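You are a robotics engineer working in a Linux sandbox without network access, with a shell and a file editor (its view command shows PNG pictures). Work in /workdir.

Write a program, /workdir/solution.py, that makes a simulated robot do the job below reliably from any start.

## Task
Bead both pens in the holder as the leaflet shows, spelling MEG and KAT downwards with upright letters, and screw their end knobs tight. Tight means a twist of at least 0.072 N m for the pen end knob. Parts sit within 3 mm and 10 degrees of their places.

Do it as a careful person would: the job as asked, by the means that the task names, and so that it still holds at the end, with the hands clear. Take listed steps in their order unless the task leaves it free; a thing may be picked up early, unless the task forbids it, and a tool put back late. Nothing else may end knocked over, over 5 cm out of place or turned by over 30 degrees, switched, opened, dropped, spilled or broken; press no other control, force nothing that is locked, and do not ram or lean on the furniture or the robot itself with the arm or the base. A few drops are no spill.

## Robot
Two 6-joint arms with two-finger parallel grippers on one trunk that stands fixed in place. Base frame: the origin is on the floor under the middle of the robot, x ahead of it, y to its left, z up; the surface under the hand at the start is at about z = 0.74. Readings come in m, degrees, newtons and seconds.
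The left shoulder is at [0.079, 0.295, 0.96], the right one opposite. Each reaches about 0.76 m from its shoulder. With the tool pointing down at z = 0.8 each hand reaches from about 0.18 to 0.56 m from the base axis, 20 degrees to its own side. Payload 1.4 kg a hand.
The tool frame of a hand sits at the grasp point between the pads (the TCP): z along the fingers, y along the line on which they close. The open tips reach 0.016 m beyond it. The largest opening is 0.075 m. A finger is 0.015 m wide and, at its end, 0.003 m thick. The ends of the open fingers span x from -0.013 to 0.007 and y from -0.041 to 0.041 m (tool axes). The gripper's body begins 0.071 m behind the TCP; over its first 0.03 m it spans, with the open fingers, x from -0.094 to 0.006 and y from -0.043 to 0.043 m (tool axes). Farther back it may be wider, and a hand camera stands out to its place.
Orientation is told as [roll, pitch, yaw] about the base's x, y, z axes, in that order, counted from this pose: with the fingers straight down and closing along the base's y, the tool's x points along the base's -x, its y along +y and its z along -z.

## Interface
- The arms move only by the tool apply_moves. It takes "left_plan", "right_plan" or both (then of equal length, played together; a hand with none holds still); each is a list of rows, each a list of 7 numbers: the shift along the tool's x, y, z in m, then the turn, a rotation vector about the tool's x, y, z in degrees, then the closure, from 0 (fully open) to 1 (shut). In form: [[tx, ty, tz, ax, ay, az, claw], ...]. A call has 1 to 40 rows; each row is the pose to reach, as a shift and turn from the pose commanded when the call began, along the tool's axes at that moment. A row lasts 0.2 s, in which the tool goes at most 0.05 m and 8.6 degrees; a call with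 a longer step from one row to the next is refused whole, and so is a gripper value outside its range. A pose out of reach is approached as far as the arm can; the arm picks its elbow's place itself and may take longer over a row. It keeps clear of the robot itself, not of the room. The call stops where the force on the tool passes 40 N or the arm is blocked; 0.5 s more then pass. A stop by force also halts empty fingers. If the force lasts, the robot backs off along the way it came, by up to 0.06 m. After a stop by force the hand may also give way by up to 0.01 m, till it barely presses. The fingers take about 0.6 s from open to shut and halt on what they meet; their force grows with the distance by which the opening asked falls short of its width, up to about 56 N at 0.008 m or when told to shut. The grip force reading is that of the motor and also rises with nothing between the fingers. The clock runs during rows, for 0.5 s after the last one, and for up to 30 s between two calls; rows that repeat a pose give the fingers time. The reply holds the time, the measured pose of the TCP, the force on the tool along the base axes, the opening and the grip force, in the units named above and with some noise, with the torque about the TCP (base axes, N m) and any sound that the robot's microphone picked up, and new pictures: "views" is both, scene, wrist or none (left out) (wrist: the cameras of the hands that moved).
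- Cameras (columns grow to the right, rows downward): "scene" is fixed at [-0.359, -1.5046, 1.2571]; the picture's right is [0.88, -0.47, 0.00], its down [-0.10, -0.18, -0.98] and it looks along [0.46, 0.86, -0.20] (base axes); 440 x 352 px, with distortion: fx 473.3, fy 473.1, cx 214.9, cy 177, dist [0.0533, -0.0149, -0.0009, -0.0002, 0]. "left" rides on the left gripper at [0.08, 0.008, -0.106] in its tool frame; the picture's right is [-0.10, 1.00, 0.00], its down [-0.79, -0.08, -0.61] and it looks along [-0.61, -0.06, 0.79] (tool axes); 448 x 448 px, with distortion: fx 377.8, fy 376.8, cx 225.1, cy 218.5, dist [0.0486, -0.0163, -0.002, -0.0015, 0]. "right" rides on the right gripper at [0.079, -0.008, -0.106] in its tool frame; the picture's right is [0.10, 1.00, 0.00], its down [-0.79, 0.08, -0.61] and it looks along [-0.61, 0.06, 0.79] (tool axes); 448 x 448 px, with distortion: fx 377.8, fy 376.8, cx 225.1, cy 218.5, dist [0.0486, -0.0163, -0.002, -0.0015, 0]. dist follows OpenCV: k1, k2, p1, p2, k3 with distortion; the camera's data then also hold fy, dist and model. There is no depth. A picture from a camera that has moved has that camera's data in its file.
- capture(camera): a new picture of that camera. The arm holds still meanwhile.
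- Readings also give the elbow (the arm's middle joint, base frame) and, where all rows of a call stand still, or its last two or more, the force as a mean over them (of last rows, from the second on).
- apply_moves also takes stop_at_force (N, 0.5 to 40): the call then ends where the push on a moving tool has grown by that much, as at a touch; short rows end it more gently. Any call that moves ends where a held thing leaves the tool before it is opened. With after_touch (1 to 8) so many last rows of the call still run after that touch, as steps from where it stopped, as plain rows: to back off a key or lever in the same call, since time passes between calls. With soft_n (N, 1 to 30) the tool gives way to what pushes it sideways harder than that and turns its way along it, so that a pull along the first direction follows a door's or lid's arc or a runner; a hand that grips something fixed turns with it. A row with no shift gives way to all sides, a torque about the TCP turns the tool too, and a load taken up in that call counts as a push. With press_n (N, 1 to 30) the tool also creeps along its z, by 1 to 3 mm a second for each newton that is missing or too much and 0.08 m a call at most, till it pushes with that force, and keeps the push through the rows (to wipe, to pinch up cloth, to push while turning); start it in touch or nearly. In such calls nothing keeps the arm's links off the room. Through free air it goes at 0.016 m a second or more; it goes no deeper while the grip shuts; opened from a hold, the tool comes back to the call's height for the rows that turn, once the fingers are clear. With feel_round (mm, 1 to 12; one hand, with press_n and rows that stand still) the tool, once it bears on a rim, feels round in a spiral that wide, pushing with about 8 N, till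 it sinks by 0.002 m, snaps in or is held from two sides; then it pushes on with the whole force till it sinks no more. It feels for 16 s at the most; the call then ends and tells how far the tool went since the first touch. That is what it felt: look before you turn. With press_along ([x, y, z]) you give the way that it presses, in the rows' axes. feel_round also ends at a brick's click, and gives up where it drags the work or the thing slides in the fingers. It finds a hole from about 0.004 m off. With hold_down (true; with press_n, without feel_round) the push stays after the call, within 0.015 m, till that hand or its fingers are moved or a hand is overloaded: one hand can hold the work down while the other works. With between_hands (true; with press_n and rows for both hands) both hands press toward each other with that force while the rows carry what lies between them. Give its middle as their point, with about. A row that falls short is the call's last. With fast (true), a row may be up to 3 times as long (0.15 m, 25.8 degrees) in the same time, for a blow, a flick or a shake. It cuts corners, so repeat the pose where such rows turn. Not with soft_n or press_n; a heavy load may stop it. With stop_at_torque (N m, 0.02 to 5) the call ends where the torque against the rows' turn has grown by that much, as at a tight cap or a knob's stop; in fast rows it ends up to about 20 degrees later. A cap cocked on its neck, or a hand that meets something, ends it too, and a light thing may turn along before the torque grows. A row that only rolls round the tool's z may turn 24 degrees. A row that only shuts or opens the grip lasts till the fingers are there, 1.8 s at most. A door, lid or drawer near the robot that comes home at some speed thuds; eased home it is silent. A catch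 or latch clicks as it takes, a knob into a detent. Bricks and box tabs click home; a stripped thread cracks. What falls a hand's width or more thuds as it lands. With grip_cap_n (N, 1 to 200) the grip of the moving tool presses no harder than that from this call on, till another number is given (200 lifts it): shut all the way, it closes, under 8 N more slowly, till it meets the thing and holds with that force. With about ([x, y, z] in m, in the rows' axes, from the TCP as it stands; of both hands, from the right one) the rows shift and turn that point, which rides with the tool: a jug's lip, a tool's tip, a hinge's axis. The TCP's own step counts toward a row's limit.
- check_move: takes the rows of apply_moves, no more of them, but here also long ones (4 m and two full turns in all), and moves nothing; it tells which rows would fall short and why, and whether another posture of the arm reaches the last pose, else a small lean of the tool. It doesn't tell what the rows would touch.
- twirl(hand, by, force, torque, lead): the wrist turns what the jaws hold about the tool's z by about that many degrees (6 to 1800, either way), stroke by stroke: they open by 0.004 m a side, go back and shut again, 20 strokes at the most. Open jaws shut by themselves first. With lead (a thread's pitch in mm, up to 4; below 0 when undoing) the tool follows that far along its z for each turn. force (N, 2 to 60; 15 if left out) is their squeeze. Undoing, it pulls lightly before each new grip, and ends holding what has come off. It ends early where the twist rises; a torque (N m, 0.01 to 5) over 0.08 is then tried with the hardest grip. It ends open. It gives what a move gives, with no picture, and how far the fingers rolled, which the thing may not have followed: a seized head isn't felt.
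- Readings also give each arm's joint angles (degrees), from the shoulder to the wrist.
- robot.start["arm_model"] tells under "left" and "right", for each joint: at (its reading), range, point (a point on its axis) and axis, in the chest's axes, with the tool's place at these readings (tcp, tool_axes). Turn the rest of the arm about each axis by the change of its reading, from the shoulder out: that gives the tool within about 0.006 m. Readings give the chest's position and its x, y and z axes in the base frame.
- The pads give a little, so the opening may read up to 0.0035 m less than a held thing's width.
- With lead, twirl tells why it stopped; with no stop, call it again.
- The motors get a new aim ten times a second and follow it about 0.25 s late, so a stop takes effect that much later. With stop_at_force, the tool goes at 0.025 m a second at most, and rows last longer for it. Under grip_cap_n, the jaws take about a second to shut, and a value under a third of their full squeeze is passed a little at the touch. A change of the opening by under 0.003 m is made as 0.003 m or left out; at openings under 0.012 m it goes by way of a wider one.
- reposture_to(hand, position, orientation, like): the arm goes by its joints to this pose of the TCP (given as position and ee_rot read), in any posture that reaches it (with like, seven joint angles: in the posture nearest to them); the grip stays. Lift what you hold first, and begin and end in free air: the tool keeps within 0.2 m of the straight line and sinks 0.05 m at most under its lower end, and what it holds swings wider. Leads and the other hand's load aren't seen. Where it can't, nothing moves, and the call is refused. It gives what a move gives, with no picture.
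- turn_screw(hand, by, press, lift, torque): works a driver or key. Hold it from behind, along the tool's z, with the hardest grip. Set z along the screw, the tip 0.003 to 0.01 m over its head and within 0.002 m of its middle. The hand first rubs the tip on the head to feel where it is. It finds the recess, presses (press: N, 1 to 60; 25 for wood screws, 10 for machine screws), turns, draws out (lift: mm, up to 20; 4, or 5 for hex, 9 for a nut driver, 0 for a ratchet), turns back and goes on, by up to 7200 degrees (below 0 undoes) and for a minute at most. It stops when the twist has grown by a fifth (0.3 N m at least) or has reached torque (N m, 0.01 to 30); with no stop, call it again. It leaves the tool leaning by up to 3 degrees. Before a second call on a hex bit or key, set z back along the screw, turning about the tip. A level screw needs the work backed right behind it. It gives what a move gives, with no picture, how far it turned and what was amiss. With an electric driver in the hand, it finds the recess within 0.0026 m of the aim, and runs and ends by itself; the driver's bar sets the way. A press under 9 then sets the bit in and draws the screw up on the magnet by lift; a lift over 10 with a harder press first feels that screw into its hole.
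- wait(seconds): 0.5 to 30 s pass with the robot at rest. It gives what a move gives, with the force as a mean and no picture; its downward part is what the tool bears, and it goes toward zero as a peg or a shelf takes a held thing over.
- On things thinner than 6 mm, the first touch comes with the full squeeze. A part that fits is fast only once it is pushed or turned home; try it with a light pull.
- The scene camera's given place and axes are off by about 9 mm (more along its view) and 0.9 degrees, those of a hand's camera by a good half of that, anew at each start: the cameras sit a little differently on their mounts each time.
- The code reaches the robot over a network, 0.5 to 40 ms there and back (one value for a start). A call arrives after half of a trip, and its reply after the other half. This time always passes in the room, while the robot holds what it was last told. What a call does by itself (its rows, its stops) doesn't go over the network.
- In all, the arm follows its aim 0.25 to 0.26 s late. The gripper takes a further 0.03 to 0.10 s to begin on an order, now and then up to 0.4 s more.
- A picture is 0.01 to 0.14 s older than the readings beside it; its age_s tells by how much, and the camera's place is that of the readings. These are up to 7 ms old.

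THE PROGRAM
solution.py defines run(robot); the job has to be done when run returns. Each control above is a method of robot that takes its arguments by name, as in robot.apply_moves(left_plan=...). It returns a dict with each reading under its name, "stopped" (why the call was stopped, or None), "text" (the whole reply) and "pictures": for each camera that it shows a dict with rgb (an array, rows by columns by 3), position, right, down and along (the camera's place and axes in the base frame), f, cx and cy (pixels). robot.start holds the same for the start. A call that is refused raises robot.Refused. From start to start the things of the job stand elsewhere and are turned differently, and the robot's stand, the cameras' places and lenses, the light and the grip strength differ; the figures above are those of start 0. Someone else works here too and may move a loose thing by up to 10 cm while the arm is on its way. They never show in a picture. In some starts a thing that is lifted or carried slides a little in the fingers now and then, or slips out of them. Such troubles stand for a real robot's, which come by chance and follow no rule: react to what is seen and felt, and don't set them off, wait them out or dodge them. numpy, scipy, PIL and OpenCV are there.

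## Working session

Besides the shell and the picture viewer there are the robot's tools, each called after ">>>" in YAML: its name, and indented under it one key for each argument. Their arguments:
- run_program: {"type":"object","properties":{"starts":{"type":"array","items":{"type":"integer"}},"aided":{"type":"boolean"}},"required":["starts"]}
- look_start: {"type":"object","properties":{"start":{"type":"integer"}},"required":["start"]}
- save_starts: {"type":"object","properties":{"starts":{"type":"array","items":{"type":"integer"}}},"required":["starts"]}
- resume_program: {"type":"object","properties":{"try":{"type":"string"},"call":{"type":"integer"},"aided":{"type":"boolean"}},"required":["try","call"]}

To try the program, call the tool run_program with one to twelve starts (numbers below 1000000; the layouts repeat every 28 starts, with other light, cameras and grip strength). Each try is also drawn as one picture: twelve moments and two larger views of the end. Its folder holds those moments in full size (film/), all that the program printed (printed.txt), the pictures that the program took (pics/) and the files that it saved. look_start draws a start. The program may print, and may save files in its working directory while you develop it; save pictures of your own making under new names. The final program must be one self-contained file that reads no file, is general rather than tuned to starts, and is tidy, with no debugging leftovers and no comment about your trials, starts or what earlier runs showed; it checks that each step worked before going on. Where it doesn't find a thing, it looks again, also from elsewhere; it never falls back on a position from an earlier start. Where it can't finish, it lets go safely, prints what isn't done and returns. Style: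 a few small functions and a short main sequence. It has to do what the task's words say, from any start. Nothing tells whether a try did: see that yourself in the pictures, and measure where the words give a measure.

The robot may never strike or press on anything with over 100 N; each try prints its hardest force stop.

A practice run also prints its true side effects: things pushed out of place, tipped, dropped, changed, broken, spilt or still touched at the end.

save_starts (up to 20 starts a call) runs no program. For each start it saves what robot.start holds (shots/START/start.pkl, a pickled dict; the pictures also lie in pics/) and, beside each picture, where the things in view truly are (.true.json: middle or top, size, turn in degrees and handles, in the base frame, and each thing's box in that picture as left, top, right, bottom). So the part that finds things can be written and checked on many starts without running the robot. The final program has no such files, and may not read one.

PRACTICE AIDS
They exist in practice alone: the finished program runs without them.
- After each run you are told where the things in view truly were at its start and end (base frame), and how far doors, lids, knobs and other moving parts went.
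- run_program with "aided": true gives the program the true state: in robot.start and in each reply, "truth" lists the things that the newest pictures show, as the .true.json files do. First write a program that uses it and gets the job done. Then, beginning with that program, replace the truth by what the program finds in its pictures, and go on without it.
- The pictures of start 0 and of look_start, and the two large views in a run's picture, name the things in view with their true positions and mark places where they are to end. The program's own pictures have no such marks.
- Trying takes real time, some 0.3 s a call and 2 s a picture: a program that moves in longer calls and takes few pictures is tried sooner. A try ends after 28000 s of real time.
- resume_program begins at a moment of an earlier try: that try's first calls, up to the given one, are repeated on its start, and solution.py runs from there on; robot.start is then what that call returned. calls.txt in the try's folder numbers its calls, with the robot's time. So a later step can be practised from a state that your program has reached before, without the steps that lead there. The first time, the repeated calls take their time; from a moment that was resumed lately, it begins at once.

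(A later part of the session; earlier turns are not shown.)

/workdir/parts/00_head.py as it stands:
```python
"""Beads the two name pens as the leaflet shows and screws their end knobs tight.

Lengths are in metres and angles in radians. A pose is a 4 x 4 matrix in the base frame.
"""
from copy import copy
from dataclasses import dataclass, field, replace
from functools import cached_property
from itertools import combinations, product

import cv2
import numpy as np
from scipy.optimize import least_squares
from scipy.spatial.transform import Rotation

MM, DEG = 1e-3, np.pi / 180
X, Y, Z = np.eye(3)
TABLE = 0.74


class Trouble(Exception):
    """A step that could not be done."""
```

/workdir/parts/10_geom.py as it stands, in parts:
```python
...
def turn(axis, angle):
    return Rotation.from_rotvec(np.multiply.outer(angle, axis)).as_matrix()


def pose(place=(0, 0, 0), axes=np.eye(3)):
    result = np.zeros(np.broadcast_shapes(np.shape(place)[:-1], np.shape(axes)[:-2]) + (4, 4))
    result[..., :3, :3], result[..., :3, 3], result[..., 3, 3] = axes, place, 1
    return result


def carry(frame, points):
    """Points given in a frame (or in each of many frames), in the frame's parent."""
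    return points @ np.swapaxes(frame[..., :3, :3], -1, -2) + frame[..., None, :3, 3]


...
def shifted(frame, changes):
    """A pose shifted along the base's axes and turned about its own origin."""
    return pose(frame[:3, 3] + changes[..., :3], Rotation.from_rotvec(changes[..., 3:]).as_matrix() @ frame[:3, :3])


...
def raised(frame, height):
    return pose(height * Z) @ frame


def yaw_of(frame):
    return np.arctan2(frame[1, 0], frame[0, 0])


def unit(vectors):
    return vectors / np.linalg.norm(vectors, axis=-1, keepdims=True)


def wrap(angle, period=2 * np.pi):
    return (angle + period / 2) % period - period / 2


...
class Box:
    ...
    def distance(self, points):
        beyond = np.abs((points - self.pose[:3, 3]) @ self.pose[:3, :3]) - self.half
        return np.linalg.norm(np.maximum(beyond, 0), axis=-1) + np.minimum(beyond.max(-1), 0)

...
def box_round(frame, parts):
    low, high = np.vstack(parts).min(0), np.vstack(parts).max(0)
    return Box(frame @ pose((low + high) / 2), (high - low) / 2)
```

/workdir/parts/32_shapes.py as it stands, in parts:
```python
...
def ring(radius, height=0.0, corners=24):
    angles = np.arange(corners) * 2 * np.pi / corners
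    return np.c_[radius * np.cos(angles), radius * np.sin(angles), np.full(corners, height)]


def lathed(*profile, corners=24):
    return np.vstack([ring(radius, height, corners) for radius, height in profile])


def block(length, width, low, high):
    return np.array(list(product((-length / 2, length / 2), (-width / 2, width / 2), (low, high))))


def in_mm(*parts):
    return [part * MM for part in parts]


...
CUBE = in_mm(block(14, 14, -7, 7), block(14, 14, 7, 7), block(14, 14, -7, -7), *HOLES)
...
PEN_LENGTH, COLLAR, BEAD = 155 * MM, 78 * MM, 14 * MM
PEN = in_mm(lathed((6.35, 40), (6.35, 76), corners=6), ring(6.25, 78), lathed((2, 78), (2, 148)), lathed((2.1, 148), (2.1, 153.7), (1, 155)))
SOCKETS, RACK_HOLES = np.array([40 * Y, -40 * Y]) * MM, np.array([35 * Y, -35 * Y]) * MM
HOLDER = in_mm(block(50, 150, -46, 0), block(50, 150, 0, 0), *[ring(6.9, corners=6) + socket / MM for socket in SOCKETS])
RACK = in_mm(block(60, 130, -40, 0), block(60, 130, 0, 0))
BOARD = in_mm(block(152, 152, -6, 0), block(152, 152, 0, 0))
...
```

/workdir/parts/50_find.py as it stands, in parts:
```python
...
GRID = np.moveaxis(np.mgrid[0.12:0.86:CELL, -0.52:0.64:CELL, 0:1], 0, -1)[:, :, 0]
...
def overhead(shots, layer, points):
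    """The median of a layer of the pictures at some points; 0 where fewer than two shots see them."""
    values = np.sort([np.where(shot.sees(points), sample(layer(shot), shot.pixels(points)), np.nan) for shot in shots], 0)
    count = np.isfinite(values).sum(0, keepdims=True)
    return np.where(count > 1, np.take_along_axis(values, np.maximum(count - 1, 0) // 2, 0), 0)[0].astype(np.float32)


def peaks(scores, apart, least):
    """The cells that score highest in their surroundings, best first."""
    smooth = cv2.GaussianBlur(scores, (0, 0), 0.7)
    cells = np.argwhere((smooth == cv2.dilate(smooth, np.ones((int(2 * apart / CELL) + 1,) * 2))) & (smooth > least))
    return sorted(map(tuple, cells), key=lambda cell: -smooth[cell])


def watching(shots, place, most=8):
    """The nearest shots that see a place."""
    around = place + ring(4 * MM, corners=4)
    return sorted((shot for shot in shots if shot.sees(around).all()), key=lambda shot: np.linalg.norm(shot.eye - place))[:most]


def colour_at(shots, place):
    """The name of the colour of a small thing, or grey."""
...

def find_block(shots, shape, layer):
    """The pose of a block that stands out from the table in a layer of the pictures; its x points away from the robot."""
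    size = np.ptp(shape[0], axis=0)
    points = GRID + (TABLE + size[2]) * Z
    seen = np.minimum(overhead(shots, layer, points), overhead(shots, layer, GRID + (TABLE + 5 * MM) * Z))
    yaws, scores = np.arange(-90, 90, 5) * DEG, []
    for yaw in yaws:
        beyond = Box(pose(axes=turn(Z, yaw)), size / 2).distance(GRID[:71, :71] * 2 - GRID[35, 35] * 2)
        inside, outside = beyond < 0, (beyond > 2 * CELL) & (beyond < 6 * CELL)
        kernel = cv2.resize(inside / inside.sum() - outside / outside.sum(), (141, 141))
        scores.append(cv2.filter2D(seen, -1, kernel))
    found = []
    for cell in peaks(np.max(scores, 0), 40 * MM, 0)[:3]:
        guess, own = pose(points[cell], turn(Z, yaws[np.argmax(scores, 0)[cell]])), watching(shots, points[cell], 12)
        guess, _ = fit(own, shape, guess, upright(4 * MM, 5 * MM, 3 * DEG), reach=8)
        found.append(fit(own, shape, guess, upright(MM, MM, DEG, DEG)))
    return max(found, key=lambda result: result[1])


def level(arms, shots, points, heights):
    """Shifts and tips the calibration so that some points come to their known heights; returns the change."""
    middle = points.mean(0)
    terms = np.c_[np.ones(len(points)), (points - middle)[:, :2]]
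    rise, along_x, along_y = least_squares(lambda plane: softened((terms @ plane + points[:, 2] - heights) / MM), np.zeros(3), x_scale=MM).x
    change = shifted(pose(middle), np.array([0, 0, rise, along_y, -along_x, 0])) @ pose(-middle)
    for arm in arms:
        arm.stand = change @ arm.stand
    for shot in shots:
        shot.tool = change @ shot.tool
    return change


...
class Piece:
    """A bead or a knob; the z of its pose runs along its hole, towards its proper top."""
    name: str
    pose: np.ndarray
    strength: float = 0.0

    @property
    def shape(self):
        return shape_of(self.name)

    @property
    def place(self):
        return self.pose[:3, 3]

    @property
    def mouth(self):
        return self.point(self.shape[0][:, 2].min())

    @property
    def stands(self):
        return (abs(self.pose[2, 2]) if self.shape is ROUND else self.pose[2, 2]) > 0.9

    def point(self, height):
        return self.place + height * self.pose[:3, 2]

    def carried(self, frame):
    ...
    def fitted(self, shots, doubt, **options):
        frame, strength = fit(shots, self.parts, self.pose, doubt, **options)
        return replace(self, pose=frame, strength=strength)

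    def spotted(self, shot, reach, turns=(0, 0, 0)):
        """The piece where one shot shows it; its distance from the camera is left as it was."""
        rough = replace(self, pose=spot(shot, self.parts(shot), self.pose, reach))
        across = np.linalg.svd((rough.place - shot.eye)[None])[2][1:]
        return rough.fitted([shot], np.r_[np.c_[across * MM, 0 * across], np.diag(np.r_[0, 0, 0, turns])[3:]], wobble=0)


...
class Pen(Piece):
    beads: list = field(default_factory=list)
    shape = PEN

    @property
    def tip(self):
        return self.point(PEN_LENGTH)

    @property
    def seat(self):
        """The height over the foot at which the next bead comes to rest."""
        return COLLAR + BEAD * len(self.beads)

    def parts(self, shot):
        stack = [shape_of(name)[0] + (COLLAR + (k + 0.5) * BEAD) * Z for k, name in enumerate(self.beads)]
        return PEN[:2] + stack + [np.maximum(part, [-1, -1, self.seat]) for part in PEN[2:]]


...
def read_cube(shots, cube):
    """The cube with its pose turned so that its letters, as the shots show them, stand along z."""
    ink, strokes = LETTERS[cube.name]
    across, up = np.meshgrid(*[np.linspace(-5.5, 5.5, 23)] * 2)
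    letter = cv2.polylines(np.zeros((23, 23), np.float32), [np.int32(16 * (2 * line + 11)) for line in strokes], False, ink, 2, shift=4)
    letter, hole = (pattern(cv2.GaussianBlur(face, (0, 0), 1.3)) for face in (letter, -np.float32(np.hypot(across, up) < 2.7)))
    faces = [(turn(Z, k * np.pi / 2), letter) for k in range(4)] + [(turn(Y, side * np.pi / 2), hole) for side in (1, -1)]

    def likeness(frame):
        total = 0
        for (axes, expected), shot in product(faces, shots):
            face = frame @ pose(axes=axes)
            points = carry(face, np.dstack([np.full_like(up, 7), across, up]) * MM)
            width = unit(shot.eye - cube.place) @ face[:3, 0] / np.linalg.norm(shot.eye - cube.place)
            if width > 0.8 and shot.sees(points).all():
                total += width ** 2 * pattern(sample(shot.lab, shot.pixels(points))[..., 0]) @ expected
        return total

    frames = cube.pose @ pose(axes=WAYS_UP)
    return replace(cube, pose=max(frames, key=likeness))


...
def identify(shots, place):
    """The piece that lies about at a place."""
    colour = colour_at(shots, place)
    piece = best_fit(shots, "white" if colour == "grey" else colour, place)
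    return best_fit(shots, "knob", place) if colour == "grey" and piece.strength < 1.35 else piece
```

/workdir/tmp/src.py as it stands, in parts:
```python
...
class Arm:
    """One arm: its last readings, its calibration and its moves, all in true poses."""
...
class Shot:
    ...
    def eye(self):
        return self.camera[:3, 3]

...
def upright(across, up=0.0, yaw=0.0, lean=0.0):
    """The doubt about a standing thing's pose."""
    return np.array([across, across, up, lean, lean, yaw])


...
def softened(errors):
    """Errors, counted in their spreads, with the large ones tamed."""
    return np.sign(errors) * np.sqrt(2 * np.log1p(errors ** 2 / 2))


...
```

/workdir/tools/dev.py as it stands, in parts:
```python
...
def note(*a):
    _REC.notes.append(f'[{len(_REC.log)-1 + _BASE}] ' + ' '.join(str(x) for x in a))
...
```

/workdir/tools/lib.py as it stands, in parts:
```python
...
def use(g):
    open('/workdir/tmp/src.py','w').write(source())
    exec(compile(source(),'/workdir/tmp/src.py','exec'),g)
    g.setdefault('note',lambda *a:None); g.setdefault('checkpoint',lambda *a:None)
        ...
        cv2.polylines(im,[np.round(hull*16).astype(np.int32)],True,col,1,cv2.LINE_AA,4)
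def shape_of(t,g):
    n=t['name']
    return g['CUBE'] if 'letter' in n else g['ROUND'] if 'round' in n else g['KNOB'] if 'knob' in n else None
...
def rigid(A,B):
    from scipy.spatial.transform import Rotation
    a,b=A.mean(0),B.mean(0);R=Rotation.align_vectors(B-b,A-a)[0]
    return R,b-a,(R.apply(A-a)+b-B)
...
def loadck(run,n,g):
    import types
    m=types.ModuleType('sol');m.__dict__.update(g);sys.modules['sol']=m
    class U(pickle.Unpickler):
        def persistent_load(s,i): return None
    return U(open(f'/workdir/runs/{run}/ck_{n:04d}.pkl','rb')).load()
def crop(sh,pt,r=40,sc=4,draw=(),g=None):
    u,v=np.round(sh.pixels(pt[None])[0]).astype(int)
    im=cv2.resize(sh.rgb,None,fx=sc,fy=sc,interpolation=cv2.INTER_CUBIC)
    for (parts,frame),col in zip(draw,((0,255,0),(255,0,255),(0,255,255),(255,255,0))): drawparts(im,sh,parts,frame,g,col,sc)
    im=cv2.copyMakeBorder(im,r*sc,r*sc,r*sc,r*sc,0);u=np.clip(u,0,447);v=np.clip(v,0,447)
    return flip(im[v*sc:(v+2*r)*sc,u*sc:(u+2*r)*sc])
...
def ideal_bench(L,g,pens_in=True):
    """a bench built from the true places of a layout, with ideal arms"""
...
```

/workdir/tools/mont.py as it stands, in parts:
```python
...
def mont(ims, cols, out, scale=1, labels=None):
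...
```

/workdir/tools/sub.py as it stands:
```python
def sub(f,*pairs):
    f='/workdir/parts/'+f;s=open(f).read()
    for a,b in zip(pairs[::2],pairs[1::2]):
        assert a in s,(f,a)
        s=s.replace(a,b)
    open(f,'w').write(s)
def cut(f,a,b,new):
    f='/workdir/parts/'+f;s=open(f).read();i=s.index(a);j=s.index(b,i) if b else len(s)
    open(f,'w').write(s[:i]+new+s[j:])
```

```bash
cd /workdir && cp -r parts tmp/parts_ctx4
cat > tools/ed.py <<'EOF'
from sub import *
sub('00_head.py','from scipy.spatial.transform import Rotation','from scipy.spatial.distance import cdist\nfrom scipy.spatial.transform import Rotation')
sub('10_geom.py','''def wrap(''','''def across(way):
    """Two directions square to a way and to each other."""
    return np.linalg.svd(way[None])[2][1:]


def wrap(''')
sub('32_shapes.py','PEN = in_mm(lathed((6.35, 40), (6.35, 76), corners=6), ring(6.25, 78),','PEN = in_mm(lathed((0.5, 0), (6.35, 12), (6.35, 76), corners=6), ring(6.25, 78),')
sub('50_find.py','''def find_block(shots, shape, layer):
    """The pose of a block that stands out from the table in a layer of the pictures; its x points away from the robot."""''',
'''def find_block(shots, shape, layer, where=True):
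    """The pose of a block that stands out from the table in a layer of the pictures; its x points away from the robot."""''',
'''    found = []
    for cell in peaks(np.max(scores, 0), 40 * MM, 0)[:3]:''','''    found = [(None, 0.0)]
    for cell in peaks(np.max(scores, 0) * where, 40 * MM, 0)[:3]:''',
'''    return max(found, key=lambda result: result[1])
''','''    frame, strength = max(found, key=lambda result: result[1])
    note('block', np.ptp(shape[0], axis=0), None if frame is None else frame[:3, 3], [round(f[1], 2) for f in found])
    if strength < 0.4:
        raise Trouble("the holder, the rack or the peg board was not found")
    return frame
''',
'''        across = np.linalg.svd((rough.place - shot.eye)[None])[2][1:]
        return rough.fitted([shot], np.r_[np.c_[across * MM, 0 * across], np.diag(np.r_[0, 0, 0, turns])[3:]], wobble=0)
''','''        shifts = np.c_[across(rough.middle - shot.eye) * MM, np.zeros((2, 3))]
        return rough.fitted([shot], np.r_[shifts, np.diag(np.r_[0, 0, 0, turns])[3:]], wobble=0)
''',
'''    @property
    def mouth(self):''','''    @property
    def middle(self):
        """The point by which it is taken."""
        return self.place

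    @property
    def flats(self):
        """The directions, in its own frame, in which the pads can lie flat on it."""
        return np.r_[np.eye(3), -np.eye(3)] if self.shape is CUBE else ring(1, corners=72)

    @property
    def mouth(self):''',
'''    shape = PEN

''','''    shape, flats = PEN, ring(1, corners=12)[1::2]

    @property
    def middle(self):
        return self.point(58 * MM)

''',
'''    across, up = np.meshgrid(''','''    along, up = np.meshgrid(''','np.hypot(across, up)','np.hypot(along, up)','np.full_like(up, 7), across, up]','np.full_like(up, 7), along, up]')
EOF
cd tools && python3 ed.py && cd .. && cat > parts/55_bench.py <<'EOF'
# ---------------------------------------------------------------- what is known of the bench

BOARD_TOP = TABLE + 8 * MM
BEAM = Box(pose((0.045, 0, 0.823)), np.array([0.12, 0.44, 0.033]))
SIDE_WALL = 0.46


class Bench:
    """The arms, and where the things are."""

    def __init__(self, robot):
        self.arms = self.left, self.right = Arm(robot, "left"), Arm(robot, "right")
        self.holder = self.rack = self.board = None
        self.sockets, self.pens, self.pieces, self.clutter = {}, {}, [], []

    def other(self, arm):
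        return self.right if arm is self.left else self.left

    @property
    def heading(self):
        return yaw_of(self.holder)

    @property
    def tabs(self):
        return box_round(self.holder, in_mm(block(24, 194, -46, -39)))

    def floor(self, points):
        """The height of what things stand on at some points."""
        flat = points * [1, 1, 0] + self.board[2, 3] * Z
        return np.where(box_round(self.board, BOARD).distance(flat) < MM, BOARD_TOP, TABLE)

    def boxes(self, but=None):
        """The large things, without one that is being handled and the board that it stands on."""
        wall = Box(pose(axes=self.holder[:3, :3]) @ pose((SIDE_WALL + 1) * Y), np.array([2, 1, 2]))
        boxes = [BEAM, wall, self.tabs, box_round(self.holder, HOLDER), box_round(self.rack, RACK)]
        if but is None or self.floor(but.place) == TABLE:
            boxes.append(box_round(raised(self.board, 2 * MM), BOARD))
        return boxes + [box_round(pen.pose, in_mm(block(17, 17, 0, 165))) for pen in self.pens.values() if pen is not but]

    def balls(self, but=None):
        """The small things, as rows of x, y, z and radius."""
        pieces = [np.r_[piece.place, 9.5 * MM] for piece in self.pieces if piece is not but]
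        return np.reshape(pieces + [np.r_[place, 18 * MM] for place in self.clutter], (-1, 4))

    def find_blocks(self, shots):
        away = np.linalg.norm((GRID - self.holder[:3, 3])[..., :2], axis=-1)
        self.rack = find_block(shots, RACK, woodness, (away > 0.08) & (away < 0.36))
        self.board = find_block(shots, BOARD, lightness, (away > 0.1) & (away < 0.33))
        for arm in self.arms:
            arm.screens[:] = [box_round(self.holder, HOLDER), box_round(self.rack, RACK)]

    def level(self, shots):
        """Sets the calibration level by the tops of the blocks."""
        blocks = ((self.holder, HOLDER), (self.rack, RACK), (self.board, BOARD))
        corners = np.vstack([carry(frame, shape[1]) for frame, shape in blocks])
        heights = np.repeat([TABLE + np.ptp(shape[0][:, 2]) for _, shape in blocks], 8)
        change = levelling(corners, heights)
        for arm in self.arms:
            arm.stand = change @ arm.stand
        for shot in shots:
            shot.tool = change @ shot.tool
        self.holder, self.rack, self.board = [pose((change @ frame)[:3, 3], turn(Z, yaw_of(frame))) for frame, _ in blocks]

    def read_dots(self, shots):
        """Notes which socket belongs to which colour."""
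        for socket in SOCKETS:
            dot = carry(self.holder, (socket + DOT)[None])[0]
            facing = sorted(watching(shots, dot, 30), key=lambda shot: unit(shot.eye - dot) @ self.holder[:3, 0])
            self.sockets[colour_at(facing[:3], dot)] = carry(self.holder, socket[None])[0]

    def find_pens(self, shots):
        """Notes the pens that stand in the rack."""
        for hole in carry(self.rack, RACK_HOLES):
            guess = pose(hole - 34 * MM * Z, self.rack[:3, :3] @ turn(Z, 30 * DEG))
            own = watching(shots, hole + 25 * MM * Z)
            if len(own) > 1:
                pen = Pen(colour_at(own, hole + 20 * MM * Z), guess).fitted(own, upright(1.5 * MM, MM, 0, 2 * DEG), reach=4)
                note('pen', pen.name, pen.place, pen.pose[:3, 2], round(pen.strength, 2))
                if pen.name in self.sockets and pen.strength > 0.6:
                    self.pens[pen.name] = pen

    def find_pieces(self, shots):
        """Notes all that looks like a bead or a knob, and where the table is cluttered with other things."""
        points = GRID + (self.floor(GRID) + 7 * MM)[..., None] * Z
        spots = overhead(shots, lambda shot: shot.spottiness, points)
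        busy = cv2.medianBlur(np.uint8(100 * spots), 25) / 100 - np.median(spots[spots > 0])
        self.pieces, self.clutter = [], []
        for cell in peaks(spots, 12 * MM, 0.6):
            own = watching(shots, points[cell])
            if busy[cell] > 0.1:
                self.clutter.append(points[cell])
            elif len(own) > 1 and self.tabs.distance(points[cell]) > 5 * MM:
                self.pieces.append(identify(own, points[cell]))
        for p in self.pieces: note('piece', p.name, p.place, 'up', p.pose[2, 2].round(1), round(p.strength, 2))


EOF
cat > tools/ed.py <<'EOF'
from sub import *
cut('50_find.py','def level(','def shape_of','''def levelling(points, heights):
    """The shift and tip that bring some points to their known heights."""
    middle = points.mean(0)
    terms = np.c_[np.ones(len(points)), (points - middle)[:, :2]]
    plane = least_squares(lambda plane: softened((terms @ plane + points[:, 2] - heights) / MM), np.zeros(3), x_scale=MM).x
    return shifted(pose(middle), np.array([0, 0, plane[0], plane[2], -plane[1], 0])) @ pose(-middle)


''')
sub('32_shapes.py','HOLDER = in_mm(','DOT = np.array([-25, 0, -23]) * MM\nHOLDER = in_mm(')
EOF
cd tools && python3 ed.py && cat > t47.py <<'EOF'
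from lib import *
use(globals())
ims=[]
for s in (32,37,38,55):
    bench,shots=loadck(f'012_start{s}',63,globals())
    for socket in SOCKETS:
        dot=carry(bench.holder,(socket+DOT)[None])[0]
        facing=sorted(watching(shots,dot,30),key=lambda shot: unit(shot.eye-dot)@bench.holder[:3,0])
        print(s,len(facing),colour_at(facing[:3],dot) if facing else None,[round(unit(x.eye-dot)@bench.holder[:3,0],2) for x in facing[:4]])
        for x in facing[:3]: ims.append(crop(x,dot,22,4,[([ring(.005)@turn(Y,np.pi/2)],bench.holder@pose(socket+DOT))],globals()))
mont(ims,6,'/workdir/tmp/a.png')
EOF
python3 t47.py
```

```text
32 0 None []
32 0 None []
37 0 None []
37 0 None []
38 0 None []
38 0 None []
55 0 None []
55 0 None []Traceback (most recent call last):
  File "/workdir/tools/t47.py", line 11, in <module>
    mont(ims,6,'/workdir/tmp/a.png')
    ~~~~^^^^^^^^^^^^^^^^^^^^^^^^^^^^
  File "/workdir/tools/mont.py", line 3, in mont
    h=max(i.shape[0] for i in ims); w=max(i.shape[1] for i in ims)
ValueError: max() iterable argument is empty
```

View /workdir/tmp/a.png

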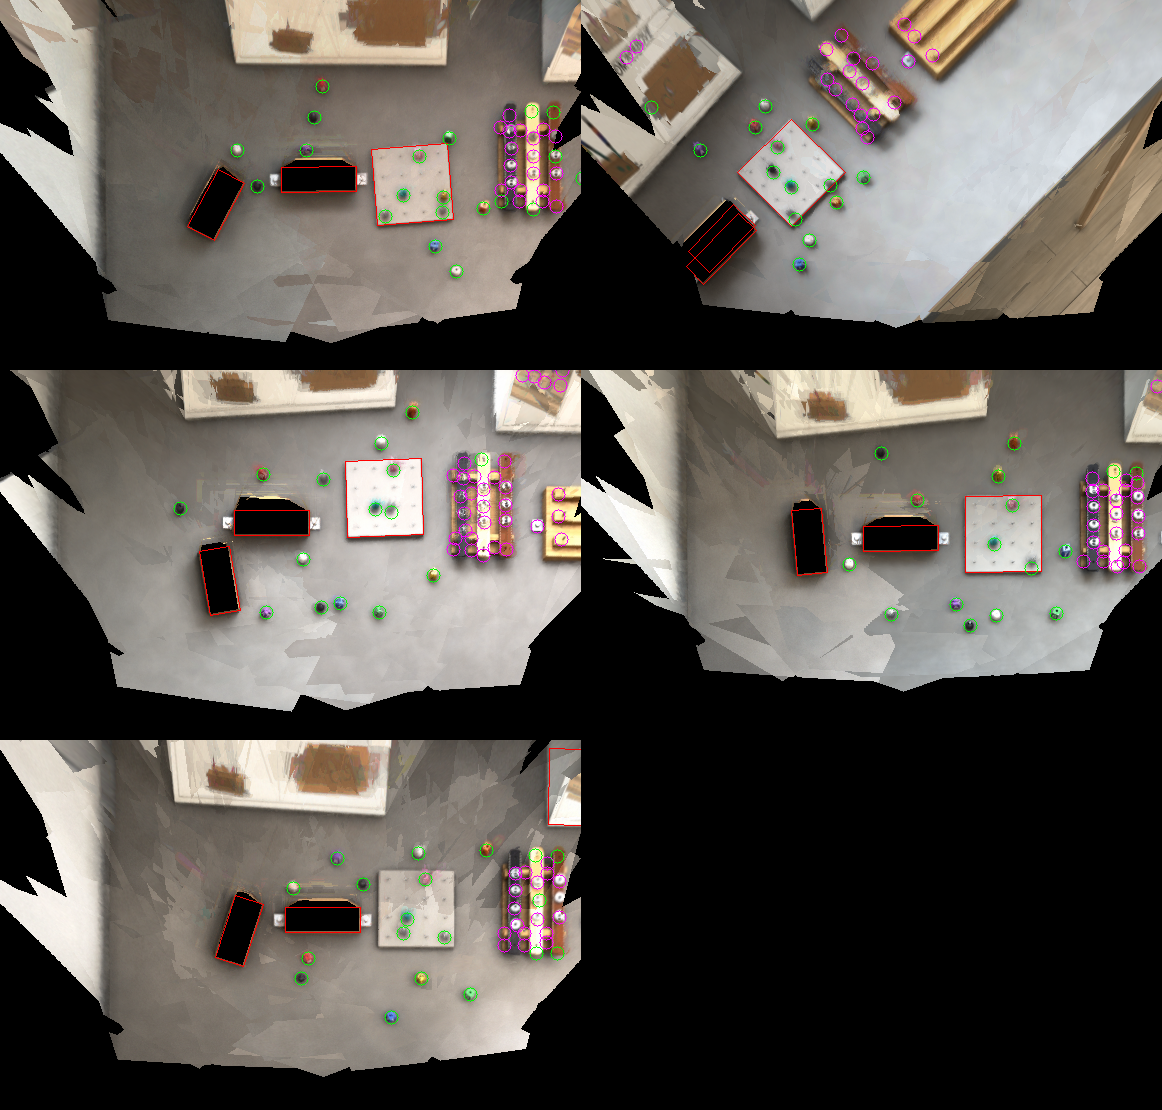

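```bash
cd /workdir/tools && sed -i 's/DOT = np.array(\[-25, 0, -23\])/DOT = np.array([-28, 0, -21])/' ../parts/32_shapes.py && rm ../tmp/a.png; python3 t47.py
```

```text
32 15 pink [np.float64(-0.67), np.float64(-0.67), np.float64(-0.67), np.float64(-0.65)]
32 13 teal [np.float64(-0.69), np.float64(-0.69), np.float64(-0.65), np.float64(-0.64)]
37 2 pink [np.float64(-0.57), np.float64(-0.56)]
37 5 teal [np.float64(-0.71), np.float64(-0.55), np.float64(-0.54), np.float64(-0.35)]
38 13 pink [np.float64(-0.79), np.float64(-0.73), np.float64(-0.7), np.float64(-0.67)]
38 15 teal [np.float64(-0.75), np.float64(-0.73), np.float64(-0.72), np.float64(-0.68)]
55 13 pink [np.float64(-0.69), np.float64(-0.68), np.float64(-0.65), np.float64(-0.64)]
55 13 teal [np.float64(-0.69), np.float64(-0.68), np.float64(-0.65), np.float64(-0.65)]
```

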